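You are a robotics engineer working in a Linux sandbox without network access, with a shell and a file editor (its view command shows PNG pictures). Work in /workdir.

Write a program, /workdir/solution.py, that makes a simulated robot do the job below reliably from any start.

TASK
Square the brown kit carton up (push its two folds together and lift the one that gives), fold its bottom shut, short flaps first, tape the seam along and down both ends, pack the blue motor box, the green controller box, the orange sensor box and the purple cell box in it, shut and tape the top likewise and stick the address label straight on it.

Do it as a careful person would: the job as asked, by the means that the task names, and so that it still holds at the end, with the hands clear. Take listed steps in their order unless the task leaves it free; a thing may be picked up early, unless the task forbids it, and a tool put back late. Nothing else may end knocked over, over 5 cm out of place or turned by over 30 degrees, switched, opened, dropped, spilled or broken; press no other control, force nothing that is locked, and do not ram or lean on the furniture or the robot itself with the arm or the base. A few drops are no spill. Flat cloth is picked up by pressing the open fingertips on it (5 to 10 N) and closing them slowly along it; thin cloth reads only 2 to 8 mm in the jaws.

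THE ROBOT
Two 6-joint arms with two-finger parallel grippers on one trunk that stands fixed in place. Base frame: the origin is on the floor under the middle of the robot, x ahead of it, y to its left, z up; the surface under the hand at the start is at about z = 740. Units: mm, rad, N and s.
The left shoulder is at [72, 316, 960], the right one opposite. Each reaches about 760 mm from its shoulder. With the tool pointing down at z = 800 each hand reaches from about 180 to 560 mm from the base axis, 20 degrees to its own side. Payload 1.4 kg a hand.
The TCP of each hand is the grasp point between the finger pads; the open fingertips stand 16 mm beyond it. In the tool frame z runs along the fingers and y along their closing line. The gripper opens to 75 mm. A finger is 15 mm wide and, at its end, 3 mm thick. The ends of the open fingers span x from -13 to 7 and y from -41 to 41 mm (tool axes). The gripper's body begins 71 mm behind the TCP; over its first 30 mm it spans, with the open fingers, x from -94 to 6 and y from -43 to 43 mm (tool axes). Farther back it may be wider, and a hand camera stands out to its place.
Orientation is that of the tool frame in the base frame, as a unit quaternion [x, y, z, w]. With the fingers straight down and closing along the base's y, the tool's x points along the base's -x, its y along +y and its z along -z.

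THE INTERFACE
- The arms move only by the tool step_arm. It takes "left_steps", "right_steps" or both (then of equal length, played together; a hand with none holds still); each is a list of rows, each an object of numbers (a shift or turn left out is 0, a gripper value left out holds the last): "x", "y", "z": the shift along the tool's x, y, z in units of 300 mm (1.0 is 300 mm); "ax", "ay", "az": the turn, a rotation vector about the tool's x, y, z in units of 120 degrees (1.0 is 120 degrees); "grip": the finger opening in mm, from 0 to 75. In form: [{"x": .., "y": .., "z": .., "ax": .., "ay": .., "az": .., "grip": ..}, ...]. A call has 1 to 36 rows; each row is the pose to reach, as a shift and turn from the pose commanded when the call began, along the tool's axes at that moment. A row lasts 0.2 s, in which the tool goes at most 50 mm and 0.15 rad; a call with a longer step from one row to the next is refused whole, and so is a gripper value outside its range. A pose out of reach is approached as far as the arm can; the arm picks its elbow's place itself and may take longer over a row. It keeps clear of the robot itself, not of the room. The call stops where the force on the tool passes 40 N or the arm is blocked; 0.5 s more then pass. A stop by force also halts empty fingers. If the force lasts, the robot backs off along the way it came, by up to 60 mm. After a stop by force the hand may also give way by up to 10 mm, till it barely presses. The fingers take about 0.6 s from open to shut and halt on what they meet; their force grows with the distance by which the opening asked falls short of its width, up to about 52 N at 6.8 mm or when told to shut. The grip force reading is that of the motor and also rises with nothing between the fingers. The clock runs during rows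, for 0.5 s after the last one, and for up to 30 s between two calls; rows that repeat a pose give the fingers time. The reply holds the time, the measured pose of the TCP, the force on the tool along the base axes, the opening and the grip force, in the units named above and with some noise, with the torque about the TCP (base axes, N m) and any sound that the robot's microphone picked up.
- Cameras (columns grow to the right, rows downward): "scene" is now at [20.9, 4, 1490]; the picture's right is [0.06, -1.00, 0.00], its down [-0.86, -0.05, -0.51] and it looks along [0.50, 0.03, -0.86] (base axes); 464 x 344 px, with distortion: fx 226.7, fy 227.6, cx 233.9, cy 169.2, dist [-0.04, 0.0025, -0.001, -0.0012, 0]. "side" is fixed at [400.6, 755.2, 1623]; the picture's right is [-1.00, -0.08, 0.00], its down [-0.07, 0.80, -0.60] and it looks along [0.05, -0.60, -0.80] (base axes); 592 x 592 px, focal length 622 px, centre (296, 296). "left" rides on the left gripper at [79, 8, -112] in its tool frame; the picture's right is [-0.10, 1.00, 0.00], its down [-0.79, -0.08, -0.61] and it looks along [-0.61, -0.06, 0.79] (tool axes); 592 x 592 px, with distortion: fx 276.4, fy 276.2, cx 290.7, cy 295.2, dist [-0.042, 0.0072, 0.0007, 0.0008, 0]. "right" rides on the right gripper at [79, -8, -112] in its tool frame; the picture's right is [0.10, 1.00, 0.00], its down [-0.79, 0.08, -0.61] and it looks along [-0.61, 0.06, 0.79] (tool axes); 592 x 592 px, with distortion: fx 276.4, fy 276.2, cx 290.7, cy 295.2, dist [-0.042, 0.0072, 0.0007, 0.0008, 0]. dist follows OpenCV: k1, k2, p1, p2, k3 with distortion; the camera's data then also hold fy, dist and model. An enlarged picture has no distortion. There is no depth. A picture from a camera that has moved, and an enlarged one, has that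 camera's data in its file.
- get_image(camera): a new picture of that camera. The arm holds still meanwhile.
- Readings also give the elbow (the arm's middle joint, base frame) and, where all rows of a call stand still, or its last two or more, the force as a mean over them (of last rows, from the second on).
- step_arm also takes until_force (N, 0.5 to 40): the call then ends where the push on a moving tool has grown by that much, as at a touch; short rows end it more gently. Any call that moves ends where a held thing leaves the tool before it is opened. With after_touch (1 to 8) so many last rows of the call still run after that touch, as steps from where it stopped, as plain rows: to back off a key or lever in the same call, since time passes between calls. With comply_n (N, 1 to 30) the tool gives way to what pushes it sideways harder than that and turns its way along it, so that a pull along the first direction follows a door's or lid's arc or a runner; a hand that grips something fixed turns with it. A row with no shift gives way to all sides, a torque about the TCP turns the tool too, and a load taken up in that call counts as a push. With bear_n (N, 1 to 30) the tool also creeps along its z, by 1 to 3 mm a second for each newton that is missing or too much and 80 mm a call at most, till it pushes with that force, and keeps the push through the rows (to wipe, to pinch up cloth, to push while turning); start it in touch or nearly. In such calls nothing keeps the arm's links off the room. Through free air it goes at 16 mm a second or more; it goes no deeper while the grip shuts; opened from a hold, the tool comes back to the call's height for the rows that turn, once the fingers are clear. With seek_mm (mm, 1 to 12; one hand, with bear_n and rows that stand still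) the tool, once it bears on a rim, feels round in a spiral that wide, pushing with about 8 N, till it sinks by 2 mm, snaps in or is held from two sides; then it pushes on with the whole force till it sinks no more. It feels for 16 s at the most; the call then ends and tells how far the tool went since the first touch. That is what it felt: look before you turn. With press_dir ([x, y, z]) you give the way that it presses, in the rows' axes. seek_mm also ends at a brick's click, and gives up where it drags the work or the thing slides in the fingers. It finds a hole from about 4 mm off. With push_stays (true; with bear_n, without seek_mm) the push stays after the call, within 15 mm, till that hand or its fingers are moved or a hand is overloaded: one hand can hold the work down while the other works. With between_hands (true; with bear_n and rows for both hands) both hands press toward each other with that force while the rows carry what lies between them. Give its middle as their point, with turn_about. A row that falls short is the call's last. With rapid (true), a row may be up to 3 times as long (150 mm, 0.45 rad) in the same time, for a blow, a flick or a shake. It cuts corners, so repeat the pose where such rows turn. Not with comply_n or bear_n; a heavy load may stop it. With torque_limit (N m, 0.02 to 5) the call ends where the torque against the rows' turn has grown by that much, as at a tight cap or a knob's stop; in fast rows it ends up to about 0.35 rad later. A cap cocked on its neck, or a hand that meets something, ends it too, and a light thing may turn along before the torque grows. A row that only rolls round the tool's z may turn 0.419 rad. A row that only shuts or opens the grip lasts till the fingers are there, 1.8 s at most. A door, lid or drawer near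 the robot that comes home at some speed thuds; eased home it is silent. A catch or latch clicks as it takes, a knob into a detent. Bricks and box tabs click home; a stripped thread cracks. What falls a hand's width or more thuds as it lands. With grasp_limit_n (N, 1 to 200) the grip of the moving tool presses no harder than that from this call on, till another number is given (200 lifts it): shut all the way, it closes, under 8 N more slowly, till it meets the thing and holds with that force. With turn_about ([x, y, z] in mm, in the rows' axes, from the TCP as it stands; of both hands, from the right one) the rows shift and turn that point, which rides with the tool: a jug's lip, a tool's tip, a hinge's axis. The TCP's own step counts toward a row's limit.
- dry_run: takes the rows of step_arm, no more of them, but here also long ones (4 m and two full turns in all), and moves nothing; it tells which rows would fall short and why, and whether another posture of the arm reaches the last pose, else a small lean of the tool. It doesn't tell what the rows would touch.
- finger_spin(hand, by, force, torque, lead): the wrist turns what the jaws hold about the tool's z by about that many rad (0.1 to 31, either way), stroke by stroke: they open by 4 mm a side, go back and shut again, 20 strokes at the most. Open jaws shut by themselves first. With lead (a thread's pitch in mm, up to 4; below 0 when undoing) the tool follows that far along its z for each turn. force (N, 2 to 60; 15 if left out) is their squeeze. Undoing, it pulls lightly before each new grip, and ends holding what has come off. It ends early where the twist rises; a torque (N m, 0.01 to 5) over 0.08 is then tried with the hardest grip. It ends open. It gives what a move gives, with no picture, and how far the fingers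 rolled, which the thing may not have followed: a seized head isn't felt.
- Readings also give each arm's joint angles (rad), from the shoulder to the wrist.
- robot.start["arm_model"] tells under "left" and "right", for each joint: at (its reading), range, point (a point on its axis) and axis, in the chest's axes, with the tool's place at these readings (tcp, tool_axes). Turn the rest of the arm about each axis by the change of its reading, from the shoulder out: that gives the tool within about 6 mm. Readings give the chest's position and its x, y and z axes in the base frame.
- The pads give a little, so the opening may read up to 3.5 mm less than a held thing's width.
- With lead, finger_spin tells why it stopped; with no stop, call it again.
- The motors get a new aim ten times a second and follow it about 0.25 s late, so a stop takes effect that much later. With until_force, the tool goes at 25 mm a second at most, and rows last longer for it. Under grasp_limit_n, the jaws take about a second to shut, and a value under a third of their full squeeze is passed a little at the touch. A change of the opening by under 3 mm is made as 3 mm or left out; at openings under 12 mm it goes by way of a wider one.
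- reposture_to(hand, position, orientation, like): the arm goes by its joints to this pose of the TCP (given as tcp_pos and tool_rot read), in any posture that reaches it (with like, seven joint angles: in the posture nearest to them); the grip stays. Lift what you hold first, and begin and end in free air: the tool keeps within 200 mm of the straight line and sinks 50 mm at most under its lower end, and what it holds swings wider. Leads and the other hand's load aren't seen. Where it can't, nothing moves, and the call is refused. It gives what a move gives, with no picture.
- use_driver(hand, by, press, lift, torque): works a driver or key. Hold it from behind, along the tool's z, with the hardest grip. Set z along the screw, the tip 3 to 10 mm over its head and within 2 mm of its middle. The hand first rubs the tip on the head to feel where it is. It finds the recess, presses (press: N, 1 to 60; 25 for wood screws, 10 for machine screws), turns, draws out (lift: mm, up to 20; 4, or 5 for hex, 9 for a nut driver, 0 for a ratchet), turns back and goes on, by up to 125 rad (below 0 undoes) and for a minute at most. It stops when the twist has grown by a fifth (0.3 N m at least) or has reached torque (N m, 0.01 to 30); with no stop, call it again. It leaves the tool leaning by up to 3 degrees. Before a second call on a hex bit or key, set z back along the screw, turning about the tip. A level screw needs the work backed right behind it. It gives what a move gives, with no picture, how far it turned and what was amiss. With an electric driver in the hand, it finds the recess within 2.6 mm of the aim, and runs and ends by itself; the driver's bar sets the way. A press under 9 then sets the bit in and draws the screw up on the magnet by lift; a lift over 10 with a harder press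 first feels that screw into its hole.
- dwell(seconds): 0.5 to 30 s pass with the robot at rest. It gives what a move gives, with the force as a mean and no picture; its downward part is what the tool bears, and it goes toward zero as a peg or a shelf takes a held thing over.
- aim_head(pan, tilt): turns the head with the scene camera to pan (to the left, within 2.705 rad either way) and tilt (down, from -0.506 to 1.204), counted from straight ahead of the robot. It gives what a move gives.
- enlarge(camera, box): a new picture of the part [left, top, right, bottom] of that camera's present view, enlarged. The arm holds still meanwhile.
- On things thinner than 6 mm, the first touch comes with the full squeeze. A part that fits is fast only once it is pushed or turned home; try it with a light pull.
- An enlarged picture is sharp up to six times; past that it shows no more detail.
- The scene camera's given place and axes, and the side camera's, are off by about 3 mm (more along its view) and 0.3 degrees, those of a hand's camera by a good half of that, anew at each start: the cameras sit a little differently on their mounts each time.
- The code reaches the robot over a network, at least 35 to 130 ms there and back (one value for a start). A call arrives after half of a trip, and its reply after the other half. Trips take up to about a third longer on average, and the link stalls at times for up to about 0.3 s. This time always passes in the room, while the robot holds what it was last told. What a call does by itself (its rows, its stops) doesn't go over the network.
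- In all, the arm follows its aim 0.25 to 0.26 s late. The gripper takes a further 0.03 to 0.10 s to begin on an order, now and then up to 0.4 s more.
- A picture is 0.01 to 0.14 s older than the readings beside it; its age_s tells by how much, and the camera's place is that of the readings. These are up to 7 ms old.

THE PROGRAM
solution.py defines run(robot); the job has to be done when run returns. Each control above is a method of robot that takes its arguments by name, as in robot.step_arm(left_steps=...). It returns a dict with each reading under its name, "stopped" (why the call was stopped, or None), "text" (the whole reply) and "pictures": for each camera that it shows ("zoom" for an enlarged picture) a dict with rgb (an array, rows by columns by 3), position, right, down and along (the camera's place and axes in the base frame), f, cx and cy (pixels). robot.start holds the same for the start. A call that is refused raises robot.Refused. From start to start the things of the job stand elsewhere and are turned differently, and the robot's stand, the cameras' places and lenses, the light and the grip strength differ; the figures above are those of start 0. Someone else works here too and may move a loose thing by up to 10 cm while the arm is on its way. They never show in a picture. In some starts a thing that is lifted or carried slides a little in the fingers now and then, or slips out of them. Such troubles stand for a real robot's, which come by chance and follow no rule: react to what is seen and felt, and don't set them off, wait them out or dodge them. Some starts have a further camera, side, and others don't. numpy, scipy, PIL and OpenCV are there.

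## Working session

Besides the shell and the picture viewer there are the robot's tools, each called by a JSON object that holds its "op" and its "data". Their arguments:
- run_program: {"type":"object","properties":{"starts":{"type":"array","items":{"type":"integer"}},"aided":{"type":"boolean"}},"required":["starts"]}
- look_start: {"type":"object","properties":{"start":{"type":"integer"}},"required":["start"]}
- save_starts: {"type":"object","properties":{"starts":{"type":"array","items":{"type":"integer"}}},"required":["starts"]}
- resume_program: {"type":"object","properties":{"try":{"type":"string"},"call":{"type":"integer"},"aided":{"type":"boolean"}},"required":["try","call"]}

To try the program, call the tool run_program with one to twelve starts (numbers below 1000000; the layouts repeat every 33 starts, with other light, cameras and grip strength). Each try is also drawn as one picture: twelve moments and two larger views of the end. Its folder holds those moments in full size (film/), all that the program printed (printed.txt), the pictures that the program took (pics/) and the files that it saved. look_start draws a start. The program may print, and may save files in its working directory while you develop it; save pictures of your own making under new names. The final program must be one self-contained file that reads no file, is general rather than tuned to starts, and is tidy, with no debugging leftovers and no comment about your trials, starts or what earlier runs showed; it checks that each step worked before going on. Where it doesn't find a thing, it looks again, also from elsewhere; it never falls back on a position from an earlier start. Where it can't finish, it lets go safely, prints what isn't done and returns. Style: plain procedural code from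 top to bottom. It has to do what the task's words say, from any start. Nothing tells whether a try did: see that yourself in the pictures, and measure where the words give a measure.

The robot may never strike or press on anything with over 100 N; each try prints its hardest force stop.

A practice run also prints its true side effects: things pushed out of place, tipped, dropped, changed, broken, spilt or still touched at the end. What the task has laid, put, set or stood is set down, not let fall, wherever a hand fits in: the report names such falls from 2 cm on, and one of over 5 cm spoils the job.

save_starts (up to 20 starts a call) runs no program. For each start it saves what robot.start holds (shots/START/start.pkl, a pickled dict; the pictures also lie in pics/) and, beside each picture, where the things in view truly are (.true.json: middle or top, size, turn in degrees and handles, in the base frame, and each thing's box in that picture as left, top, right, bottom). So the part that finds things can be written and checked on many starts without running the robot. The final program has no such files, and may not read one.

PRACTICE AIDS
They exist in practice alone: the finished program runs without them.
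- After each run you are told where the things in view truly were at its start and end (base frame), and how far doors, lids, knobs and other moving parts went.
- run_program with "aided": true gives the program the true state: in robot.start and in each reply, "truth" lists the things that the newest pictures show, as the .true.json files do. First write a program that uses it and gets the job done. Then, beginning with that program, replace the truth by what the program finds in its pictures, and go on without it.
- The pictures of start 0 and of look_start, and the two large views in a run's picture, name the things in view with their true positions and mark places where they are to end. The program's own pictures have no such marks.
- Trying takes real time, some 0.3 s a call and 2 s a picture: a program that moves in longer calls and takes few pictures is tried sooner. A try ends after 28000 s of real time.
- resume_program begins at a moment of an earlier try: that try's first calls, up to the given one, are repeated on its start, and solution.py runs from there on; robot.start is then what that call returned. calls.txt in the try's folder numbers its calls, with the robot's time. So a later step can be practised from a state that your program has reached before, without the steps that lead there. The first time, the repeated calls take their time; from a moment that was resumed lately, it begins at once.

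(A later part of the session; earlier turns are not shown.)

```bash
cd /workdir && cat src/turn.py src/flaps.py
```

```text
# ---------------------------------------------------------------- turning the carton over

HEEL = vec(-10, 0, 16)


def squeeze_pose(point, inward, dip):
    """Both fingertips on an end wall, their line dip off the upright; the fingers stay nearly level, as they slide otherwise."""
    slant = max(math.radians(64), math.acos(min(1.0, 0.22 / math.sin(math.radians(np.clip(dip, 5, 90))))))
    ahead = np.cross(Z, inward) * -np.sign(inward[1])
    d = math.cos(math.radians(dip)) * ahead - math.sin(math.radians(dip)) * Z
    return tip_pose(point, tool_axes(math.cos(slant) * d + math.sin(slant) * inward, -inward), HEEL)


def bearing(p):
    """The way from between the shoulders to a place, in degrees; both arms reach alike across it."""
    return math.degrees(math.atan2(p[1], p[0] - 60))


TURNS = {"lying": ("bottom up", -90, 90), "bottom up": ("on end", 0, -90), "on end": ("upright", 0, -90)}
SQUEEZE = 14.0


def plan_turn(stance, x, goal, facing, spot):
    """A quarter turn between the hands, which take the carton at a spot so far ahead of and above its middle, turn it to face
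    a way, tip it over and set it down at goal. Gives how easy that is, the hands' poses along it, and the carton's numbers after it."""
    then, yaw, angle = TURNS[stance]
    skew = (x[2] - yaw - facing + 90) % 180 - 90
    level = pose(carton_pose(stance, x)[:3, 3], rot(Z, facing + skew))
    corners = np.vstack([at(inv(level) @ T, CORNERS * half) for T, half in tube(stance, x).values()])
    half, after = HALF[int(yaw == 0)], vec(*goal, facing + yaw, 90)

    def hold(hand, dip, t, straight=1.0, gap=0.0, push=0.0, up=0.0):
        R = rot(Z, facing + skew * (1 - straight)) @ rot(Y, angle * t)
        middle = vec(*(x[:2] + (t + straight) / 2 * (goal - x[:2])), TABLE + up - (corners @ R[2]).min())
        own = np.interp(straight, (0, 1), (np.clip(facing + skew, *sorted((bearing(x) / 2 - 4, bearing(x) / 2 + 4))), facing))
        inward, front = -SIDE[hand] * R[:, 1], -SIDE[hand] * rot(Z, own) @ Y
        shear = spot[1] / math.tan(math.radians(x[3])) if push == 0 and t == 0 and stance == "lying" else 0
        point = middle + R @ vec(spot[0], -shear, spot[1]) - (half + gap + 20 * np.linalg.norm(inward - front)) * inward
        return pressing(hand, squeeze_pose(point, front, dip), push * inward + 0.03 * up * Z, HEEL)

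    def dip_at(hand, t):
        for dip in range(114, 83, -6) if (angle < 0) == (t == 0) else range(15, 46, 6):
            if all(reach_margin(hand, [hold(hand, dip, t, *how)]) > 0.05 for how in ((t, 35, 0, 15), (1, 0, SQUEEZE, -6 * t), (1, 0, SQUEEZE, 25))):
                return dip

    ends = {h: (dip_at(h, 0), dip_at(h, 1)) for h in HANDS}
    if None in ends["left"] + ends["right"]:
        return -1000, None, None
    sweep = np.sign(angle) * min(78, *(abs(b - a) for a, b in ends.values()))

    def both(t, straight=1.0, **how):
        return {h: hold(h, (sum(ends[h]) - sweep) / 2 + sweep * t, t, straight, **how) for h in HANDS}

    keys = [both(0, 0, gap=20), both(0), both(1), both(1, gap=20)]
    free = min(12, carton_room(then, after) - 5, *(room(h, [k[h] for k in keys], 40, ["carton"]) for h in HANDS))
    return free + min(0.3 * abs(sweep), 1.5 * (abs(sweep) - 54)), both, after


def turning(both):
    """The hands' poses for a quarter turn, in its parts: beside the carton, taking it up, tipping it, setting it down, letting go."""
    return ([both(0, 0, gap=35, up=15), both(0, 0, gap=18)],
            [both(0, 0), both(0, 0, push=0.6 * SQUEEZE), both(0, 0.5, push=0.6 * SQUEEZE), both(0, push=SQUEEZE), both(0, push=SQUEEZE, up=25)],
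            [both(t, push=SQUEEZE, up=25) for t in np.linspace(0, 1, 7)[1:]],
            [both(1, push=SQUEEZE * 0.7, up=-6)],
            [both(1), both(1, gap=35, up=15)])


def best_turn(stance, x):
    spots = {"lying": [(-32, 10), (-32, 30)], "bottom up": [(30, 33)], "on end": [(31, 28), (31, 10)]}[stance]
    plans = []
    for dx, dy, share, spot in itertools.product((0, -20, 25, 50), (0, -25, 25), (0.3, 0.8), spots):
        goal = vec(420 + dx, dy)
        score, both, after = plan_turn(stance, x, goal, share * bearing(goal), spot)
        if both:
            plans.append((score - 0.04 * math.hypot(dx, dy), both, after))
    for score, both, after in sorted(plans, key=lambda plan: -plan[0]):
        parts = turning(both)
        if min(reach_margin(h, poses) for h, poses in by_hand(sum(parts, [])).items()) > 0.015:
            return score, parts, after
    return -1000, None, None


def quarter_turn():
    """Tips the carton over between the hands to its next stance; where that isn't easy, slides it to the middle instead."""
    stance, x = S["carton"]
    score, parts, after = best_turn(stance, x)
    print('turn',stance,x,after,score)
    yaw = TURNS[stance][1] + 180 * round((x[2] - TURNS[stance][1]) / 180)
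    middle = easiest([vec(a, b, yaw, x[3]) for a in (450, 430) for b in (0, -20, 20)], lambda x: carton_room(stance, x), 25)[1]
    if parts is None or (score < 15 and np.abs(middle - x).max() > 30):
        return slide_with_tips(middle)
    beside, up, over, down, off = parts
    travel(beside[0], grips={h: 40 for h in HANDS})
    if not carton_stayed(9):
        return
    move(beside[1], speed=120)
    settle(beside[1], 2.5)
    together(up, speed=80); show('lifted'); film('li')
    together(over, speed=120); show('turned'); film('tu')
    together(down, speed=60); show('down'); film('do')
    together(off, speed=100)
    carton_is(TURNS[stance][0], after)
    find_carton([stance])


def tip_over(stance):
    for _ in range(9):
        if S["carton"][0] == stance:
            return
        quarter_turn()
        mark(S["carton"][0].replace(' ','_'))
    raise Trouble("I can't turn the carton over")


def slide(goal):
    """Pinches a standing long flap near one end and slides the carton over the table with it."""
    stance, x = S["carton"]

    def hold(side, end, lean, t):
        o, u, w = mouth(stance, x + t * (goal - x))
        return pose(o + side * (SHORT + CARD) / 2 * w + end * 60 * u + 54 * Z, rot(w, end * lean) @ tool_axes(-Z, end * u))

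    def ease(choice):
        hand, *how = choice
        ways = [hold(*how, t) for t in np.linspace(0, 1, 5)]
        return min(40, ease_of({hand: ways + [shifted(T, 55 * Z) for T in ways[::4]]}, 50)) - abs(how[2] - 40) / 4

    score, (hand, *how) = easiest(itertools.product(HANDS, (-1, 1), (-1, 1), (40, 48, 20)), ease, 40)
    print('slide',x,goal,hand,how,score)
    if score < -20:
        if np.abs(goal - x).max() < 15:
            raise Trouble("the carton is out of the hands' reach")
        return slide((x + goal) / 2)
    first, last = hold(*how, 0), hold(*how, 1)
    travel({**PARK, hand: shifted(first, 55 * Z)}, grips={hand: 50})
    if not carton_stayed(10):
        return
    move({hand: first}, speed=120)
    settle({hand: first}, 3)
    move({}, grips={hand: 0}, grasp_limit_n=25); show('pinched',[hand])
    if width(hand) > 1:
        move({hand: [hold(*how, t) for t in np.linspace(0, 1, 7)[1:]]}, speed=110, turn=0.6)
        settle({hand: last}, 3); show('slid',[hand])
        carton_is(stance, goal)
    move({}, grips={hand: 40})
    move({hand: shifted(S["aim"][hand], 55 * Z)})
    find_carton()


def bring_carton(ease, xs, yaws):
    """Slides the standing carton to the nearest place where a step is easy, if it isn't where it stands."""
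    stance, x = S["carton"]

    def easy(x):
        free = carton_room(stance, x) - 5
        return free - 30 if free < -5 else min(free, ease(x))

    x = x - vec(0, 0, 180 * round((x[2] - yaws[0]) / 180), 0)
    carton_is(stance, x)
    places = sorted((vec(*p, x[3]) for p in itertools.product(xs, range(-80, 121, 20), yaws)),
                    key=lambda p: np.linalg.norm((p - x)[:2]) + 3 * abs(p[0] - xs[0]) + 5 * abs(p[2] - yaws[0]))
    if min(yaws) - 3 < x[2] < max(yaws) + 3 and easy(x) > 6:
        return
    best, goal = easiest(places, easy, 11)
    print('bring',x,goal,best)
    for _ in range(5):
        x = S["carton"][1]
        if np.abs((x - goal) * (1, 1, 2, 0)).max() < 25 and easy(x) > min(best - 5, 3):
            return
        slide(goal)
    if easy(S["carton"][1]) < -30:
        raise Trouble("I can't slide the carton to where I can work on it")


# ---------------------------------------------------------------- folding flaps

def on_flap(hinge, inward, angle, R, radius=None):
    """A fingertip on the outside of a flap that is folded in by an angle: the tool's pose, and the ways into and along the flap."""
    a = math.radians(angle)
    along, into = math.cos(a) * Z + math.sin(a) * inward, math.cos(a) * inward - math.sin(a) * Z
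    radius = radius or np.interp(angle, (-45, 0, 35, 60, 90), (75, 57, 62, 60, 54))
    return tip_pose(hinge + radius * along - np.interp(angle, (110, 165), (4, 11)) * into, R), np.array([into, along])


def on_short_flaps(o, u, w, angle):
    return {h: on_flap(o - SIDE[h] * (LONG + CARD) / 2 * u - CARD * Z + 12 * w, SIDE[h] * u, angle,
                       from_side(h, u, np.interp(angle, (110, 165), (30, 11)), 12)) for h in HANDS}


def on_long_flaps(o, u, w, angle):
    R = {"left": rot(Z, 25) @ from_side("left", -w, 55, 0), "right": from_side("right", -w, 50, 0)}
    return {h: on_flap(o - 10 * u + SIDE[h] * (SHORT + CARD) / 2 * w, -SIDE[h] * w, angle, R[h]) for h in HANDS}


def pushing(step, push=0.0, up=0.0):
    return {h: pressing(h, shifted(T, up * Z), push * ways[0]) for h, (T, ways) in step.items()}


def shortfall(hand, T, tip, ways):
    """How far a point of the tool lags behind its place along some ways, in mm and as the pushes in N that would make up for it."""
    lag = ways @ (at(T, tip) - at(where(hand), tip))
    softness = np.array([ways @ (at(pressing(hand, T, way, tip), tip) - at(T, tip)) for way in ways])
    return lag, np.linalg.solve(softness.T, lag)


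def fold(step, angles, push):
    """Both hands fold their flaps in, equally hard and as hard as the creases turn out to need; gives that push, or None if they stick."""
    slip = dict.fromkeys(HANDS, 0.5)
    for angle in angles:
        share = min(1.0, angle / 15)
        for _ in range(4):
            if move({h: pressing(h, T, vec(share * push, share * slip[h]) @ ways) for h, (T, ways) in step(angle).items()}, speed=110):
                return None
            lags = {h: shortfall(h, T, TIP, ways) for h, (T, ways) in step(angle).items()}
            if DEV.get('film')==2: snap('s','side',vec(420,0,900),420)
            tell('%d %.1f '%(angle,push)+str({h[0]:(lags[h][0].round().tolist(),round(float(slip[h]),1)) for h in HANDS}))
            if share < 1:
                break
            if push == 13 and sum(lag[0] for lag, _ in lags.values()) > 22:
                return None
            push = float(np.clip(push + 0.4 * sum(need[0] for _, need in lags.values()), 3, 13))
            slip = {h: np.clip(slip[h] + 0.6 * lags[h][1][1], -2, 3) for h in HANDS}
            if max(lag.max() for lag, _ in lags.values()) < (8 if angle < 80 else 12):
                break
    return push


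def short_flaps_ease(stance, x):
    steps = [(on_short_flaps(*mouth(stance, x), angle), *how) for angle, *how in ((-35, 0, 50), (-35, 0, 0), (20, 7, 0), (86, 7, 0), (150, 6, 0), (60, 0, 70))]
    return ease_of(by_hand([pushing(step, 0, up) for step, _, up in steps]), 40, pressed=by_hand([pushing(*step) for step in steps]))


def fold_short_flaps(end, seconds):
    """Folds both short flaps well past level and holds them there, so that they spring back to level. Tells whether they went in."""
    stance = S["carton"][0]
    bring_carton(lambda x: short_flaps_ease(stance, x), (410, 390, 430, 370, 450), (-90, -80, -100, -110))
    frame = mouth(*S["carton"])

    def step(angle):
        return on_short_flaps(*frame, angle)

    travel(pushing(step(-35), 0, 50), grips={h: 40 for h in HANDS})
    if not carton_stayed():
        return False
    together([pushing(step(-35)), pushing(step(-12))], speed=100)
    push = fold(step, (6, 20, 35, 50), 5.5)
    if push:
        move({}, grips={h: 0 for h in HANDS})
        push = fold(step, (68, 86, 105, 125), push)
    if push:
        together([pushing(step(angle), push) for angle in (138, 150)], speed=110); film('deep')
        call("dwell", seconds=seconds)
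        together([pushing(step(138)), pushing(step(120)), pushing(step(95)), pushing(step(60), 0, 20), pushing(step(60), 0, 70)], speed=120)
        S["flaps"].update(folded(SHORT_FLAPS, end, 92))
    else:
        back_off()
    find_carton(folds=[] if push else [folded(SHORT_FLAPS, end, 45)]); film('short')
    return bool(push)


def finger_across(o, u, w, beyond, push, up=0.0, along=-45.0):
    """The left fingers lying nearly flat over the left long flap, their tips so far beyond the seam."""
    T = tip_pose(o + along * u - beyond * w + (2 + up) * Z, rot(Z, 25) @ from_side("left", -w, 70, 0), EDGE)
    return pressing("left", T, -push * Z, EDGE)


def long_flaps_ease(stance, x):
    frame = mouth(stance, x)
    steps = [(on_long_flaps(*frame, angle), *how) for angle, *how in ((-28, 0, 40), (-28, 0, 0), (18, 10, 0), (90, 10, 0))]
    keys, pressed = by_hand([pushing(step, 0, up) for step, _, up in steps]), by_hand([pushing(*step) for step in steps])
    keys["left"].append(finger_across(*frame, -48, 0, 0, 10))
    pressed["left"] += [finger_across(*frame, 20, 24), finger_across(*frame, -48, 24, 0, 10)]
    return ease_of(keys, 70, pressed=pressed)


def fold_long_flaps(end):
    """Folds both long flaps down; the left fingers end across the seam and hold them there. Tells whether that worked."""
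    o, u, w = mouth(*S["carton"])

    def step(angle):
        return on_long_flaps(o, u, w, angle)

    together([pushing(step(-28)), pushing(step(-10))], speed=100)
    push = fold(step, (6, 18, 30), 7.8)
    if push:
        S["flaps"].update(folded(LONG_FLAPS, end, 45))
        push = fold(step, (43, 58, 74, 90), push)
    aside = on_flap(o + 40 * u - (SHORT + CARD) / 2 * w, w, 90, step(90)["right"][0][:3, :3], 50)[0]
    held = (push and not move({"left": finger_across(o, u, w, -28, push + 4), "right": pressing("right", aside, -(push + 2) * Z)}, speed=80)
            and not move({"left": [finger_across(o, u, w, -14, push - 1, 9), finger_across(o, u, w, 20, 4, 16), finger_across(o, u, w, 20, 2 * push + 4)]}, speed=80))
    tip = at(where("left"), EDGE) - o; show('both'); print('tip',tip@u,tip@w,tip[2])
    if not held or tip @ w > -7 or tip[2] > 12:
        back_off()
        find_carton(folds=[folded(LONG_FLAPS, end, angle) for angle in (0, 20, 45)])
        return False
    T = where("right")
    move({"right": [T, shifted(T, 25 * Z - 25 * w), shifted(T, 70 * Z - 110 * w)]}, speed=150)
    S["flaps"].update(folded(WALLS, end, 90))
    carton_is(*S["carton"])
    return True
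```

```bash
cd /workdir && cat src/tape.py
```

```text
# ---------------------------------------------------------------- the tape gun

GUN_HOLD = pose([-196, 33.5, -4], tool_axes(vec(0.2, 0, -0.98), X))
GUN_BALLS = np.array([[0, 0, z, 14] for z in (-13, 13)] + [[x, 33.5, 0, 18] for x in (-235, -260, -285)] + [[-32, 14, 0, 28]]
                     + [[-107 + 28 * math.cos(a), 58.5 + 28 * math.sin(a), z, 27] for a in range(6) for z in (-5, 5)], float)
ROLLER, HANDLE = 12.0, 22.0


def gun_ease(ways, hold, but="easel"):
    """How much room the gun, and the hand that holds it so, have at some poses."""
    balls = np.vstack([np.column_stack([at(G, GUN_BALLS[:, :3]), GUN_BALLS[:, 3]]) for G in ways])
    but = ("gun", "table", but)
    return min(distance(balls, blocks_but(but)), ease_of({"right": [G @ hold for G in ways]}, 40, but))


def carry_hold(ways):
    """A hold from above, the other way round than for taping, that the arm can keep through these poses of the gun."""
    holds = [pose([back, 33.5, -4], rot(Y, -lean) @ tool_axes(-Z, -X)) for back, lean in ((-202, 20), (-199, 30), (-208, 10))]
    return easiest(holds, lambda hold: gun_ease(ways, hold), 8)


def gun_way(A, B):
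    """Poses of the gun on a low way from one place to another, round the feeder."""
    A, B = (G @ pose(ROLL) for G in (A, B))
    ways = []
    for t, turn, ahead in itertools.product((0.5, 0.2, 0.8), (0.5, 0.2, 0.8), (0, -30, -60)):
        middle = pose(blend(A, B, t)[:3, 3] + ahead * X, blend(A, B, turn)[:3, :3])
        ways.append([shifted(blend(P, Q, k), 24 * Z) @ pose(-ROLL) for P, Q in ((A, middle), (middle, B)) for k in (0, 0.33, 0.67, 1)])
    return easiest(ways, lambda way: carry_hold(way)[0], 8)


def gun_rest():
    """A place for the gun well out of the carton's way, and turned so that the hand can take it the way it tapes."""
    y, z = S["places"]["label"][1, 3], S["places"]["gun"][2, 3]
    places = [pose([S["edge"] + ahead, y + aside, z], rot(Z, yaw)) @ pose(-ROLL)
              for aside in range(-40, 201, 30) for ahead in (60, 45, 80, 110) for yaw in (72, 60, 84, 48)]

    def ease(G):
        return min(gun_ease([G, shifted(G, 60 * Z)], GUN_HOLD), carry_hold([G])[0])

    roomy = list(itertools.islice((G for G in places if ease(G) > 10), 10)) or [easiest(places, ease)[1]]
    return easiest(roomy, lambda G: gun_way(S["places"]["gun"], G)[0], 6)[1]


def take_gun(hold):
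    """Grips the gun's handle; gives the tool's pose in the gun's frame, or None if the gun has been moved or was missed."""
    travel({"right": shifted(S["places"]["gun"] @ hold, 60 * Z)}, grips={"right": 50}, hold=1)
    if look_closely("right", "gun") > 18:
        return None
    T = S["places"]["gun"] @ hold
    move({"right": [shifted(T, 35 * Z), T]}, speed=100)
    settle({"right": T}); show('at gun',['right'])
    if where("right")[2, 3] < T[2, 3] + 8:
        move({}, grips={"right": 0}, grasp_limit_n=200); show('gripped',['right'])
    if not has_gun():
        move({}, grips={"right": 50})
        move({"right": shifted(T, 60 * Z)})
        return None
    S.setdefault("home", S["places"]["gun"])
    hold = inv(S["places"]["gun"]) @ where("right")
    hold[1, 3] = GUN_HOLD[1, 3]
    del S["things"]["gun"]
    holding("right", inv(hold), GUN_BALLS, 4.4, (-112, 42, -3))
    return hold


def has_gun():
    return abs(width("right") - HANDLE) < 4


def lay_gun(G, hold):
    """Lowers the gun onto the table and lets go of it."""
    if has_gun():
        move({"right": shifted(G @ hold, 1 * Z)}, speed=70)
        settle({"right": G @ hold}, 2.5, 1); show('laid',['right'])
    S["load"], S["held"] = {}, {}
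    move({}, grips={"right": 50})
    move({"right": shifted(G @ hold, 60 * Z)})
    it_is("gun", G)


def bring_gun(place):
    """Carries the gun, just clear of the top, to the place that a function gives."""
    for _ in range(6):
        goal = place()
        score, way = gun_way(S["places"]["gun"], goal); print('gun to',table_numbers(goal),score)
        hold = take_gun(carry_hold(way)[1])
        if hold is None:
            continue
        move({"right": [G @ hold for G in way]}, speed=130)
        lay_gun(goal, hold)
        if look_closely("right", "gun") < 18:
            return
    raise Trouble("I can't move the tape gun")


def gun_home():
    """Where the gun was taken from, or as near to that as other things now allow."""
    shifts = sorted(itertools.product(range(-24, 25, 12), repeat=2), key=np.linalg.norm)
    return easiest([shifted(S["home"], (a, b, 0)) for a, b in shifts], lambda G: carry_hold([G])[0], 8)[1]


def gun_in_hand(hold):
    """The gun's pose in the tool's frame as the hand's camera shows it, or None; it can slide only between the jaws' faces."""
    pic, jaws = picture("right"), where("right") @ pose(0 * Z, rot(X, 90))
    gun, red = inv(jaws) @ where("right") @ inv(hold), hued(pic, 1, 10, 0.1)
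    red -= 0.3 * (1 - np.abs(red)) * np.clip(colours(pic)[2] / 60 - 1, 0, 1)
    T, core = match(pic, [jaws], [(at(gun, CORNERS * (64.5, 10, 15.5) + (-234.5, 33.5, 0)), red), (at(gun, disc(ROLL, 36.5, [27.5])), red)])
    print('in hand', table_numbers(inv(jaws) @ T), share_of(red, core))
    return inv(where("right")) @ T @ gun if share_of(red, core) > 0.3 else None


def hold_now(hold, first):
    """The hold on the gun, allowing for how far it has slid since it was first seen in the hand."""
    now = gun_in_hand(hold)
    if first is None or now is None or gap(first, now)[0] < 4:
        return hold
    return hold @ first @ inv(now)


# ---------------------------------------------------------------- taping

END = HALF[0] + ROLLER
LEGS = {"bottom up": -58.0, "upright": -49.0}


def gun_on(o, u, w, along, up, lean):
    """The gun's pose with its roller so far toward the robot from the seam's middle and so high, and its handle leaning back."""
    x = -(rot(w, -lean) @ Z)
    return pose(o - along * u + (2 + up) * Z, np.column_stack([x, np.cross(-w, x), -w]))


def sealing_ease(stance, x):
    (o, u, w), down = mouth(stance, x), LEGS[stance]
    stops = ((-END - 28, -45, 3, 0), (-END, down, 3, 6), (-END, 20, 7, 0), (END + 14, 14, 47, 0), (END, down, 47, -6), (END + 40, -30, 38, 0))
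    ways = [gun_on(o, u, w, *stop[:3]) for stop in stops]
    pressed = [pressing("right", G @ GUN_HOLD, -stop[3] * u + 4 * Z, inv(GUN_HOLD)[:3, 3]) for G, stop in zip(ways, stops)]
    return min(long_flaps_ease(stance, x), gun_ease(ways, GUN_HOLD, "carton"), 120 * reach_margin("right", pressed))


def tape_seam(hold, first):
    """Rolls tape up the far end, along the seam and down the near end, and cuts it, while the left fingers hold the carton down.
    Gives the hold on the gun, and whether the tape was heard to unroll at the far end."""
    (o, u, w), down = mouth(*S["carton"]), LEGS[S["carton"][0]]
    axes, trim, finger = np.column_stack([-u, -w, Z]), np.zeros(3), where("left")

    def roll(stops, free=(), within=6.0, speed=70):
        """Goes by stops (along, up, lean, push along, push up), and makes up for what the roller lags on the free axes."""
        for _ in range(3):
            tools = [gun_on(o, u, w, *s[:3]) @ hold for s in stops]
            if move({"right": [pressing("right", T, axes @ (trim + (s[3], 0, s[4])), inv(hold)[:3, 3]) for T, s in zip(tools, stops)],
                     "left": [pressing("left", finger, 0.5 * s[3] * u - 24 * Z, EDGE) for s in stops]}, speed=speed, turn=0.5):
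                raise Trouble("the tape gun was held up")
            if not has_gun():
                raise Trouble("the tape gun has slipped out of the hand")
            stops = stops[-1:]
            G=where('right')@inv(hold); print(f"[{DEV['n']}] {np.array(stops[0])} at {(G[:3,3]-o-2*Z)@axes} lean {math.degrees(math.atan2(G[:3,0]@u,-G[2,0])):.0f} roll {math.degrees(math.asin(G[2,2])):.0f} trim {trim} F {force('right')@axes} L {(at(where('left'),EDGE)-o-2*Z)@axes} apart {between(*(arm_balls(h,where(h),width(h)) for h in HANDS)):.0f}",[l for l in S['reply']['text'].split('\n') if 'hear' in l])
            if not free:
                break
            lag, need = shortfall("right", tools[-1], inv(hold)[:3, 3], axes[:, free].T)
            trim[list(free)] = np.clip(trim[list(free)] + 0.7 * need, -2.5, 2.5)
            if np.abs(lag).max() < within:
                break

    travel({"right": shifted(gun_on(o, u, w, -END - 30, -20, 3) @ hold, -60 * w)}, hold=2)
    hold = hold_now(hold, first)
    for press in (6, 8, 8):
        S["heard"] = ""
        roll([(-END - 28, -45, 3, 0, 0), (-END - 14, down, 3, 0, 0)], (1, 2), speed=120)
        roll([(-END, down, 3, 0, 0), (-END, down, 3, press, 0)])
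        roll([(-END, -18, 3, press, 0.8)], (1, 2), 10)
        caught = "rip" in S["heard"]
        if caught:
            break
    roll([(-END, -8, 4, 2, 0.8), (-END + 3, 20, 7, 0.8, 0.8), (-END + 26, 20, 10, 0.8, 0)], (0, 1, 2), 9)
    trim[2] = 0
    roll([(-END + 26, ROLLER, 10, 0.8, -8)], (0, 1), 10)
    roll([(-30, ROLLER, 10, 0.8, -8)], (0, 1), 10); film('mid',o,400)
    finger = finger_across(o, u, w, -48, 0, along=10)
    move({"left": [where("left"), shifted(where("left"), 18 * Z), shifted(finger, 18 * Z), finger]}, speed=120)
    finger = where("left")
    roll([(-30, ROLLER, 10, 0.8, -8)])
    roll([(50, ROLLER, 15, 0.8, -8), (END - 32, ROLLER, 30, 0.8, -7)], (0, 1), 10)
    roll([(END - 24, ROLLER, 35, 0.5, -2), (END - 14, ROLLER + 6, 40, 0.5, 0), (END + 14, ROLLER + 2, 47, 0.5, 0), (END + 14, -22, 47, 0, -0.5)], (0, 1, 2), 8)
    trim[0] = 0
    roll([(END, -22, 47, 0, 0), (END, -22, 47, -6, 0)])
    roll([(END, down, 47, -6, -0.8)], (1, 2), 10); film('down',o-END*u,400)
    S["heard"] = ""
    for lean in (41, 37, 33, 28):
        roll([(END, down, lean, -5, 0)])
        if "snap" in S["heard"]:
            break
    trim[:] = 0
    roll([(END + 4, down, 38, 0, 0), (END + 40, -30, 38, 0, 0), (END + 40, 45, 28, 0, 0)], speed=120); film('off',o,400)
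    return hold, caught


def lift_gun():
    """Takes the gun up for taping; gives the hold on it and how it was first seen in the hand."""
    for _ in range(6):
        if gun_ease([S["places"]["gun"], shifted(S["places"]["gun"], 60 * Z)], GUN_HOLD) < -5:
            bring_gun(gun_rest)
        hold = take_gun(GUN_HOLD)
        if hold is None:
            continue
        first = gun_in_hand(hold)
        move({"right": shifted(S["places"]["gun"] @ hold, 70 * Z)}, speed=100)
        if has_gun():
            return hold, first
        lay_gun(S["places"]["gun"], hold)
        look_closely("right", "gun")
    raise Trouble("I can't take the tape gun")


def seal(end):
    """Folds the long flaps and tapes them down. Tells whether they stay down with the tape over both ends."""
    stance = S["carton"][0]
    for _ in range(4):
        bring_carton(lambda x: sealing_ease(stance, x), (430, 415, 445, 400, 460), (-22, -28, -15))
        travel(pushing(on_long_flaps(*mouth(*S["carton"]), -28), 0, 40), grips={"left": 0, "right": 70})
        if carton_stayed():
            break
    if not fold_long_flaps(end):
        return False
    mark('long%d' % end)
    hold, caught = tape_seam(*lift_gun())
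    rest = S["places"]["gun"]
    back_off(["left"])
    travel({"left": PARK["left"], "right": shifted(rest @ hold, 70 * Z)})
    lay_gun(rest, hold)
    find_carton(folds=[folded(LONG_FLAPS, end, 45)])
    return caught and S["flaps"]["front", end] == 90


def shut(end):
    """Folds an end shut, short flaps first, and tapes it. Short flaps that stand in the long ones' way are folded again for longer."""
    for seconds in (10, 16, 24, 30, 30):
        if S["flaps"].get(("front", end), 0) < 30:
            if not fold_short_flaps(end, seconds):
                continue
            mark('short%d' % end)
        if seal(end):
            return
    raise Trouble("the flaps don't stay shut")
```

```bash
cd /workdir && cat runs/090_start199/out.txt | cut -c1-220
```

```text
[26] SEEN gun [ 481.4 -243.2   -0.5] None
[29] SEEN label [ 530.9 -413.1   13.9] ([529.0, -417.0, 815.0], -76.0, 0)
[32] SEEN purple [ 404.4  411.3 -110.6] ([407.0, 411.0, 759.0], 163.0, 0)
[35] SEEN green [365.3 312.8  62.2] ([367.0, 312.0, 759.0], 154.0, 0)
[38] SEEN blue [ 457.2  273.6 -109.5] ([459.0, 272.0, 762.0], 161.0, 0)
[41] SEEN orange [495.9 373.2  61.9] ([499.0, 372.0, 760.0], 152.0, 0)
== mark surveyed call 42 t 43.3
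gun to [ 440.2 -389.7   60. ] 13.798240280706079
[44] SEEN gun [ 480.5 -242.2    0. ] ([480.0, -248.0, 769.0], -2.0, 0)
[46] at gun r tip [ 427.2 -259.2  750.2] off [ 1.2 -1.1 -0.1] roff [0.  0.1 0. ] F [ 2.  -0.6  1.1] w 49.9 m 0.84 
[47] gripped r tip [ 427.  -259.6  749.8] off [ 1.  -1.4 -0.6] roff [-0.2  0.1 -0.5] F [ 0.3 -0.7 -0.5] w 21.8 m 0.84 
[50] laid r tip [ 315.8 -544.7  752.7] off [ 6.2 -6.5  7.7] roff [-0.9 -0.9  0.2] F [ 1.7 -3.1  0.8] w 21.8 m 0.12 
[53] SEEN gun [ 328.1 -483.9   60. ] ([327.0, -491.0, 769.0], 59.0, 0)
[55] SEEN lying [475.4   3.4 -89.9   1.2] share 1.00 
== mark step0 call 55 t 62.5
slide till [475.4   3.4 -89.9   1.2] [ 425.   -65.  -100.     1.2] 17.92240243149619
tips lying [475.4   3.4 -89.9   1.2] [ 425.   -65.  -100.     1.2] {'left': (np.float64(25.0), (0, 0, -40)), 'right': (np.float64(25.0), (0, 0, -40))}
[57] stayed [-0.  -0.4 -0.1 -0. ] 111/111
[58] slid l tip [423.1  90.5 750.8] off [13.4 12.4 17.9] roff [ 1.8 -2.3  0.9] F [-1.6  4.5  7.9] w 0.0 m 0.61 
[58] slid r tip [393.7 -91.6 756. ] off [35.4 28.3 21.1] roff [ 6.1 -6.5 -0.4] F [3.6 3.6 4.9] w 0.0 m 0.93 
[60] slid carton ([443.0, 20.0, 742.0], -98.0, 0) bw=178.0 lw=2.0 rw=2.0
[65] SEEN lying [433.7 -52.  -97.7   1.2] share 1.00 
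[67] stayed [ 0.   0.1  0.  -0.1] 162/162
[71] touch l tip [462.9 139.6 744.3] off [ 23.1 -41.1  73.4] roff [-12.9  -1.4   3.2] F [-0.6  0.2 19.8] w 0.0 m 0.55 
[71] touch r tip [ 408.4 -226.4  749.5] off [-1.1 -8.2 -2. ] roff [-1.4  0.  -0.2] F [-2.2 -2.5  0.3] w 0.0 m 0.87 
start 0.0 hinge 101.17378215348562 749.4636867316458 stop -119.20010156618356 743.494375455374
[72] arc[(4.5, 32)] r tip [ 406.9 -208.   767.8] off [  9.7 -85.2 -54.8] roff [-21.7  -1.7  -4.3] F [ -3.5 -26.5   2.6] w 0.0 m 0.46 
[73] arc[(25, 11)] r tip [ 408.  -201.8  807.9] off [ -0.7 -25.2 -13.5] roff [-4.9  0.3 -1.1] F [-2.  -7.9  0.2] w 0.0 m 0.78 
[74] arc[(92, 5)] r tip [428.1 -66.8 896.8] off [ 0.4 -3.9  6.3] roff [ 0.2 -0.5 -0.1] F [-2.4 -2.3  1.8] w 0.0 m 0.84 
[77] over r tip [425.5  18.3 855.4] off [11.6 15.9 56.6] roff [ 8.8 -2.3  0.2] F [-2.8 -6.6 14.7] w 0.0 m 0.71 
[78] over carton ([443.0, 15.0, 742.0], -97.0, 0) bw=45.0 ltf=1.3 lw=135.0 rw=135.0
[84] SEEN lying [451.7  31.2 -96.2  90.6] share 0.88 
== mark step1 call 84 t 115.5
turn lying [451.7  31.2 -96.2  90.6] [420.   0. -90.  90.] 34.5
[87] stayed [-0.1 -0.1  0.1  0.1] 108/124
[90] lifted l tip [407.6 130.  869.8] off [ 28.7  35.3 -16.1] roff [ 3.3  1.9 11.3] F [ 1.  10.1 -4.5] w 40.0 m 0.25 
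[90] lifted r tip [406.8 -96.5 871.6] off [ 25.3 -30.6 -17.6] roff [ -3.5   2.2 -10.2] F [  0.5 -10.   -3.4] w 40.0 m 0.27 
[91] li carton ([436.0, 12.0, 765.0], -91.0, 0) bw=89.6 ltf=1.3 lw=90.5 rw=90.5
[92] turned l tip [447.3 114.1 915.5] off [ 10.6  34.6 -23. ] roff [ 6.6 -0.1  3.4] F [-4.9  7.  -1.5] w 40.0 m 0.06 
[92] turned r tip [ 442.6 -109.1  919.5] off [  4.7 -28.3 -19.2] roff [-6.5 -0.2 -2.6] F [-3.2 -8.9 -0.4] w 40.0 m 0.06 
[93] tu carton ([355.0, -1.0, 863.0], -93.0, 75) bw=86.9 ltf=1.3 lw=93.1 rw=93.1
[94] down l tip [449.6 113.8 889. ] off [ 9.5 23.  -8.4] roff [ 4.  -0.   2.5] F [-0.4  5.9  1.5] w 40.0 m 0.10 
[94] down r tip [ 443.7 -110.5  892.3] off [  3.  -18.9  -5.3] roff [-3.2  0.4 -1.4] F [-2.9 -3.6 -0.1] w 40.0 m 0.10 
[95] do carton ([346.0, -2.0, 867.0], -93.0, 90) bw=86.8 ltf=1.3 lw=93.2 rw=93.2
[98] SEEN bottom up [424.8   0.8 -92.3  92.9] share 0.75 
== mark bottom_up call 98 t 139.9
== mark step2 call 98 t 139.9
[100] stayed [-0.2  0.  -0.  -0. ] 85/114
[102] 6 5.5 {'l': ([-2.0, -2.0], 0.5), 'r': ([-1.0, -3.0], 0.5)} carton ([346.0, 0.0, 866.0], -92.0, 90) bw=89.1 lbf=6.9 ltf=1.3 lw=90.9 rbf=7.3 rw=90.9
[103] 20 5.5 {'l': ([-5.0, -3.0], 0.5), 'r': ([-2.0, -3.0], 0.5)} carton ([346.0, 0.0, 866.0], -92.0, 90) bw=89.1 lbf=23.9 ltf=1.3 lw=90.9 rbf=22.7 rw=90.9
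[104] 35 5.0 {'l': ([-1.0, -0.0], 0.4), 'r': ([0.0, -1.0], 0.2)} carton ([346.0, 0.0, 866.0], -92.0, 90) bw=89.1 lbf=35.9 ltf=1.3 lw=90.9 rbf=36.1 rw=90.9
[105] 50 4.9 {'l': ([-3.0, -1.0], 0.4), 'r': ([0.0, -2.0], 0.1)} carton ([346.0, 0.0, 866.0], -92.0, 90) bw=89.1 lbf=51.9 ltf=1.3 lw=90.9 rbf=51.3 rw=90.9
[107] 68 4.7 {'l': ([-1.0, -2.0], 0.5), 'r': ([1.0, -1.0], 0.5)} carton ([363.0, -1.0, 866.0], -93.0, 90) bw=89.1 lbf=66.4 ltf=1.3 lw=90.9 rbf=67.1 rw=90.9
[108] 86 4.6 {'l': ([1.0, -4.0], 0.3), 'r': ([1.0, -2.0], 0.5)} carton ([364.0, -1.0, 866.0], -93.0, 90) bw=89.1 lbf=86.8 ltf=1.3 lw=90.9 rbf=88.6 rw=90.9
[109] 105 4.7 {'l': ([-2.0, -0.0], -0.1), 'r': ([-2.0, 1.0], 0.3)} carton ([363.0, -1.0, 866.0], -93.0, 90) bw=89.1 lbf=113.1 ltf=1.3 lw=90.9 rbf=114.0 rw=90.9
[110] 125 4.4 {'l': ([-5.0, 1.0], -0.3), 'r': ([-7.0, -0.0], 0.4)} carton ([362.0, -1.0, 866.0], -93.0, 90) bw=89.1 lbf=136.2 ltf=1.3 lw=90.9 rbf=137.9 rw=90.9
[112] deep carton ([362.0, -1.0, 866.0], -93.0, 90) bw=89.1 lbf=157.0 ltf=1.3 lw=90.9 rbf=157.9 rw=90.9
[116] SEEN bottom up [439.9  -0.6 -93.2  91.9] share 0.76 
[117] short carton ([362.0, -1.0, 866.0], -93.0, 90) 
== mark short-1 call 117 t 172.0
bring [439.9  -0.6 -93.2  91.9] [430.    0.  -22.   91.9] 25.0
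slide [439.9  -0.6 -93.2  91.9] [430.    0.  -22.   91.9] left [-1, -1, 40] 25.0
[119] stayed [-0.2  0.5  0.2 -0.1] 68/86
[122] pinched l tip [365.8  52.  956.6] off [-0.1  0.5 -0.2] roff [0.3 0.2 0.1] F [-5.3  1.1  0.3] w 2.9 m 0.65 
[124] slid l tip [356.3 -52.8 959.7] off [-3.8  1.5 -4.7] roff [ 0.4  0.8 -0.3] F [-1.4  2.8 -2.1] w 2.9 m 0.77 
[128] SEEN bottom up [432.7  -6.9 -21.1  90.2] share 0.65 
[130] stayed [-0.4 -0.4 -0.5 -0.3] 94/144
[132] 6 7.8 {'l': ([-2.0, -1.0], 0.5), 'r': ([-1.0, -4.0], 0.5)} carton ([400.0, -80.0, 866.0], -21.0, 90) bbf=5.4 btf=1.1 bw=92.6 fbf=6.6 lbf=95.2 lw=87.4 rbf=95.8 rw=87.4
[133] 18 7.8 {'l': ([-5.0, -2.0], 0.5), 'r': ([-2.0, -6.0], 0.5)} carton ([400.0, -80.0, 866.0], -21.0, 90) bbf=19.4 btf=1.1 bw=92.6 fbf=19.1 lbf=95.2 lw=87.4 rbf=95.8 rw=87.4
[134] 30 7.2 {'l': ([-5.0, -1.0], 0.4), 'r': ([1.0, -1.0], 0.1)} carton ([400.0, -81.0, 866.0], -21.0, 90) bbf=30.5 bw=92.6 fbf=28.3 lbf=95.2 lw=87.4 rbf=95.8 rw=87.4
[135] 43 7.0 {'l': ([-1.0, -2.0], 0.5), 'r': ([2.0, -0.0], 0.5)} carton ([400.0, -81.0, 866.0], -21.0, 90) bbf=41.1 bw=92.6 fbf=40.1 ftf=1.0 lbf=95.2 lw=87.4 rbf=95.8 rw=87.4
[136] 58 7.5 {'l': ([-2.0, -3.0], 0.3), 'r': ([3.0, -1.0], 0.6)} carton ([400.0, -81.0, 866.0], -21.0, 90) bbf=61.0 bw=92.6 fbf=57.6 ftf=1.0 lbf=95.2 lw=87.4 rbf=95.8 rw=87.4
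[137] 74 7.8 {'l': ([-4.0, -3.0], -0.1), 'r': ([2.0, -4.0], 0.9)} carton ([400.0, -81.0, 866.0], -21.0, 90) bbf=83.4 bw=92.6 fbf=77.7 lbf=95.2 lw=87.4 rbf=95.8 rw=87.4
[138] 90 7.3 {'l': ([6.0, 1.0], -0.6), 'r': ([8.0, -3.0], 0.4)} carton ([400.0, -81.0, 866.0], -21.0, 90) bbf=90.5 bw=92.6 fbf=90.4 ftf=1.1 lbf=95.2 lw=87.4 rbf=95.8 rw=87.4
[140] both l tip [375.8 -11.3 924.7] off [ 55.  -54.3 108.9] roff [-18.1 -20.1  -6.6] F [-1.7 -1.3 19.7] w 0.0 m 0.73 
[140] both r tip [458.7 -43.5 929.3] off [43.2 32.9 69. ] roff [  9.5 -13.5   2.1] F [-1.   0.6 10.9] w 69.4 m 1.00 
tip -52.96328228282195 -21.763977307621232 -1.7349598550848668
== mark long-1 call 141 t 211.0
[144] SEEN gun [ 327.1 -486.3   59.6] ([327.0, -491.0, 769.0], 59.0, 0)
[146] at gun r tip [ 314.2 -541.2  747.8] off [ 3.3 -0.7  3.1] roff [-0.1 -0.3  0.4] F [ 1.3 -3.3 -0.5] w 50.6 m 0.86 
[147] gripped r tip [ 314.6 -541.1  746.5] off [ 3.7 -0.6  1.7] roff [-0.1 -0.4 -0.2] F [ 1.5 -0.7  0.7] w 21.8 m 0.86 
in hand [ 3. -7. -0.] 0.8955747289882227
in hand [ 2.5 -5.8  0.7] 0.9427125511903821
I have to stop: the tape gun was held up. Not done: fold and tape its bottom; stand it upright; pack the four boxes; fold and tape its top; put the tape gun back; stick the label on.
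Traceback (most recent call last):
  File "solution.py", line 2119, in work
    step(); mark(f'step{k}')
    ~~~~^^
  File "solution.py", line 2108, in <lambda>
    ("fold and tape its bottom", lambda: shut(BOTTOM)),
                                         ~~~~^^^^^^^^
  File "solution.py", line 1843, in shut
    if seal(end):
       ~~~~^^^^^
  File "solution.py", line 1827, in seal
    hold, caught = tape_seam(*lift_gun())
                   ~~~~~~~~~^^^^^^^^^^^^^
  File "solution.py", line 1770, in tape_seam
    roll([(-END - 28, -45, 3, 0, 0), (-END - 14, down, 3, 0, 0)], (1, 2), speed=120)
    ~~~~^^^^^^^^^^^^^^^^^^^^^^^^^^^^^^^^^^^^^^^^^^^^^^^^^^^^^^^^^^^^^^^^^^^^^^^^^^^^
  File "solution.py", line 1754, in roll
    raise Trouble("the tape gun was held up")
<run_path>.Trouble: the tape gun was held up
```

```bash
cd /workdir && for s in 199 225 230 198; do echo "== $s"; grep -n "stopped=[^N]" runs/090_start$s/log.txt | cut -c1-900; grep -B8 "I have to stop" runs/090_start$s/out.txt | cut -c1-200; done
```

```text
== 199
153:#153 step_arm {'right_steps': 4, 'left_steps': 4} real 951.5 stopped=stopped in row 4 (left hand): the arm was blocked (hand on something outside); the commanded pose is now the measured one | t: 227.8 | left_tcp_pos: [371.5, -1.4, 943.0] | left_tool_rot: [0.538, 0.596, -0.435, 0.408] | left_wrist_force: [-2.0, -0.4, 3.9] | left_torque: [0.08, -0.05, 0.02] | left_width: 0.0 | left_finger_force: 0.2 | left_joint angles: [0.461, 0.225, 0.0, 2.192, -0.269, 0.557, -0.422] | right_tcp_pos: [573.9, -65.1, 1046.5] | right_tool_rot: [-0.444, 0.636, 0.348, 0.525] | right_wrist_force: [-3.9, -1.0, -5.6] | right_torque: [0.18, -0.06, 0.07] | right_width: 21.8 | right_finger_force: 59.8 | right_joint angles: [0.199, 0.506, 0.0, 1.468, -0.035, 0.607, -0.33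] | left joints allow a turn about the tool's z of: [1.571, -2.443] | right joints allow a turn about the tool's z of: [2.443, -1.745] | stops 
[140] both r tip [458.7 -43.5 929.3] off [43.2 32.9 69. ] roff [  9.5 -13.5   2.1] F [-1.   0.6 10.9] w 69.4 m 1.00 
tip -52.96328228282195 -21.763977307621232 -1.7349598550848668
== mark long-1 call 141 t 211.0
[144] SEEN gun [ 327.1 -486.3   59.6] ([327.0, -491.0, 769.0], 59.0, 0)
[146] at gun r tip [ 314.2 -541.2  747.8] off [ 3.3 -0.7  3.1] roff [-0.1 -0.3  0.4] F [ 1.3 -3.3 -0.5] w 50.6 m 0.86 
[147] gripped r tip [ 314.6 -541.1  746.5] off [ 3.7 -0.6  1.7] roff [-0.1 -0.4 -0.2] F [ 1.5 -0.7  0.7] w 21.8 m 0.86 
in hand [ 3. -7. -0.] 0.8955747289882227
in hand [ 2.5 -5.8  0.7] 0.9427125511903821
I have to stop: the tape gun was held up. Not done: fold and tape its bottom; stand it upright; pack the four boxes; fold and tape its top; put the tape gun back; stick the label on.
== 225
153:#153 step_arm {'right_steps': 4, 'left_steps': 4} real 952.1 stopped=stopped in row 4 (left hand): the arm was blocked (hand on something outside); the commanded pose is now the measured one | t: 225.2 | left_tcp_pos: [383.8, -0.8, 936.9] | left_tool_rot: [0.572, 0.568, -0.413, 0.425] | left_wrist_force: [-1.0, -0.6, 2.3] | left_torque: [0.02, -0.03, -0.02] | left_width: 0.0 | left_finger_force: 0.1 | left_joint angles: [0.45, 0.265, 0.0, 2.152, -0.232, 0.546, -0.56] | right_tcp_pos: [591.7, -57.3, 1035.4] | right_tool_rot: [-0.44, 0.657, 0.342, 0.508] | right_wrist_force: [0.3, 0.2, -3.2] | right_torque: [0.05, -0.04, 0.07] | right_width: 21.9 | right_finger_force: 55.2 | right_joint angles: [0.215, 0.597, 0.0, 1.325, 0.077, 0.649, -0.346] | left joints allow a turn about the tool's z of: [1.396, -2.618] | right joints allow a turn about the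 tool's z of: [2.443, -1.571] | stops so f
[141] both r tip [463.4 -39.7 927.4] off [41.  32.1 68.4] roff [  9.2 -13.2   1.9] F [-1.2 -0.3 11.2] w 69.9 m 1.00 
tip -49.879400654160385 -21.23924313721372 1.6855392121877912
== mark long-1 call 142 t 208.5
[145] SEEN gun [ 235.4 -350.3   71.9] ([237.0, -353.0, 769.0], 72.0, 0)
[146] at gun r tip [ 234.7 -407.8  749.5] off [ 0.  -0.6  0.8] roff [-0.  -0.3 -0.2] F [0.9 0.7 2. ] w 49.9 m 0.58 
[147] gripped r tip [ 234.7 -407.4  749.5] off [-0.  -0.3  0.8] roff [-0.1 -0.2 -0. ] F [0.6 0.1 1.3] w 21.9 m 0.58 
in hand [ 0.2 -0.5 -0. ] 0.9719301776069796
in hand [ 0.8 -3.5 -0. ] 0.9214297018101497
I have to stop: the tape gun was held up. Not done: fold and tape its bottom; stand it upright; pack the four boxes; fold and tape its top; put the tape gun back; stick the label on.
== 230
155:#155 step_arm {'right_steps': 4, 'left_steps': 4} real 994.9 stopped=stopped in row 4 (left hand): the arm was blocked (hand on something outside); the commanded pose is now the measured one | t: 237.6 | left_tcp_pos: [341.6, 1.2, 941.8] | left_tool_rot: [0.564, 0.572, -0.425, 0.416] | left_wrist_force: [-1.5, -0.8, 4.0] | left_torque: [0.03, -0.02, 0.05] | left_width: 0.0 | left_finger_force: 40.7 | left_joint angles: [0.494, 0.136, 0.0, 2.307, -0.298, 0.567, -0.48] | right_tcp_pos: [549.2, -66.5, 1044.5] | right_tool_rot: [-0.438, 0.658, 0.343, 0.507] | right_wrist_force: [0.2, -1.5, -3.8] | right_torque: [0.12, -0.07, 0.08] | right_width: 21.8 | right_finger_force: 52.9 | right_joint angles: [0.215, 0.417, 0.0, 1.562, 0.019, 0.648, -0.34] | left joints allow a turn about the tool's z of: [1.571, -2.618] | right joints allow a turn about the tool's z of: [2.443, -1.745] | stops so 
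[142] both r tip [425.6 -41.1 928.7] off [40.8 33.7 64.6] roff [  9.7 -12.7   2.3] F [-1.6  0.  11.7] w 69.7 m 0.98 
tip -52.125485710954585 -20.93204479153518 -0.27554058756220456
== mark long-1 call 143 t 220.4
[146] SEEN gun [ 246.2 -401.9   60. ] ([248.0, -409.0, 769.0], 59.0, 0)
[148] at gun r tip [ 233.9 -457.2  748. ] off [1.8 0.6 2. ] roff [ 0.  -0.5  0. ] F [0.7 0.9 1.5] w 49.7 m 0.67 
[149] gripped r tip [ 233.9 -456.9  748. ] off [1.9 0.9 2. ] roff [ 0.1 -0.3 -0.2] F [ 0.6 -0.2  1.7] w 21.8 m 0.67 
in hand [ 1.5 -7.5  0. ] 0.8927603041184695
in hand [ 1.5 -4.8  1.1] 0.9695619086071946
I have to stop: the tape gun was held up. Not done: fold and tape its bottom; stand it upright; pack the four boxes; fold and tape its top; put the tape gun back; stick the label on.
== 198
256:#256 step_arm {'left_steps': 1} real 1803.0 stopped=stopped in row 1 (left hand): the arm was blocked (forearm on something outside); the commanded pose is now the measured one | t: 415.3 | left_tcp_pos: [395.9, 1.3, 797.4] | left_tool_rot: [-0.581, 0.809, 0.06, -0.068] | left_wrist_force: [0.6, -0.8, 0.6] | left_torque: [-0.02, -0.04, -0.03] | left_width: 62.0 | left_finger_force: 0.1 | left_joint angles: [0.6, 0.942, 0.0, 1.206, 1.154, 1.484, 1.84] | right_tcp_pos: [196.5, -499.6, 981.8] | right_tool_rot: [0.001, 1.0, 0.008, -0.015] | right_wrist_force: [0.4, 1.1, 0.1] | right_torque: [-0.02, 0.03, -0.02] | right_width: 39.9 | right_finger_force: 0.1 | right_joint angles: [-0.829, 0.017, 0.0, 1.806, 1.349, 1.583, -0.826] | left joints allow a turn about the tool's z of: [4.014, -0.175] | the left forearm leant on something, up to 16 N | stops so far: 1 | stopped in row 1 (left hand
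364:#364 step_arm {'right_steps': 4, 'left_steps': 4} real 2587.6 stopped=stopped in row 4 (left hand): the arm was blocked (hand on something outside); the commanded pose is now the measured one | t: 591.6 | left_tcp_pos: [375.7, -3.1, 865.4] | left_tool_rot: [0.58, 0.557, -0.412, 0.428] | left_wrist_force: [-0.6, -0.5, 3.3] | left_torque: [-0.02, 0.0, 0.0] | left_width: 0.0 | left_finger_force: 29.9 | left_joint angles: [0.464, 0.452, 0.0, 2.267, -0.546, 0.545, -0.571] | right_tcp_pos: [583.1, -65.1, 970.0] | right_tool_rot: [-0.426, 0.674, 0.347, 0.494] | right_wrist_force: [0.0, 0.7, -3.1] | right_torque: [0.05, 0.02, 0.04] | right_width: 21.8 | right_finger_force: 52.0 | right_joint angles: [0.204, 0.623, 0.0, 1.527, -0.117, 0.653, -0.33] | left joints allow a turn about the tool's z of: [1.396, -2.618] | right joints allow a turn about the tool's z of: [2.443, -1.745] | stops so fa
[351] both r tip [457.8 -37.2 855.7] off [52.2 39.6 71.5] roff [ 10.3 -13.8   2.2] F [-1.5 -0.2 12. ] w 70.3 m 1.02 
tip -53.73705023034363 -23.756292022077773 2.068627371137495
== mark long1 call 352 t 571.2
[355] SEEN gun [ 336.  -462.    72.8] ([340.0, -466.0, 769.0], 72.0, 0)
[357] at gun r tip [ 337.1 -519.   748.7] off [2.7 0.5 2.8] roff [-0.1 -0.2 -0.2] F [-0.7  0.   0.5] w 50.2 m 0.76 
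[358] gripped r tip [ 336.3 -518.6  747.5] off [2.  0.9 1.6] roff [-0.2 -0.3 -0.5] F [-0.4 -0.3  1.2] w 21.8 m 0.76 
in hand [ 0.8 -2.2 -0. ] 0.97314697656876
in hand [2.2 2.7 1.1] 0.9401379724753554
I have to stop: the tape gun was held up. Not done: fold and tape its top; put the tape gun back; stick the label on.
```

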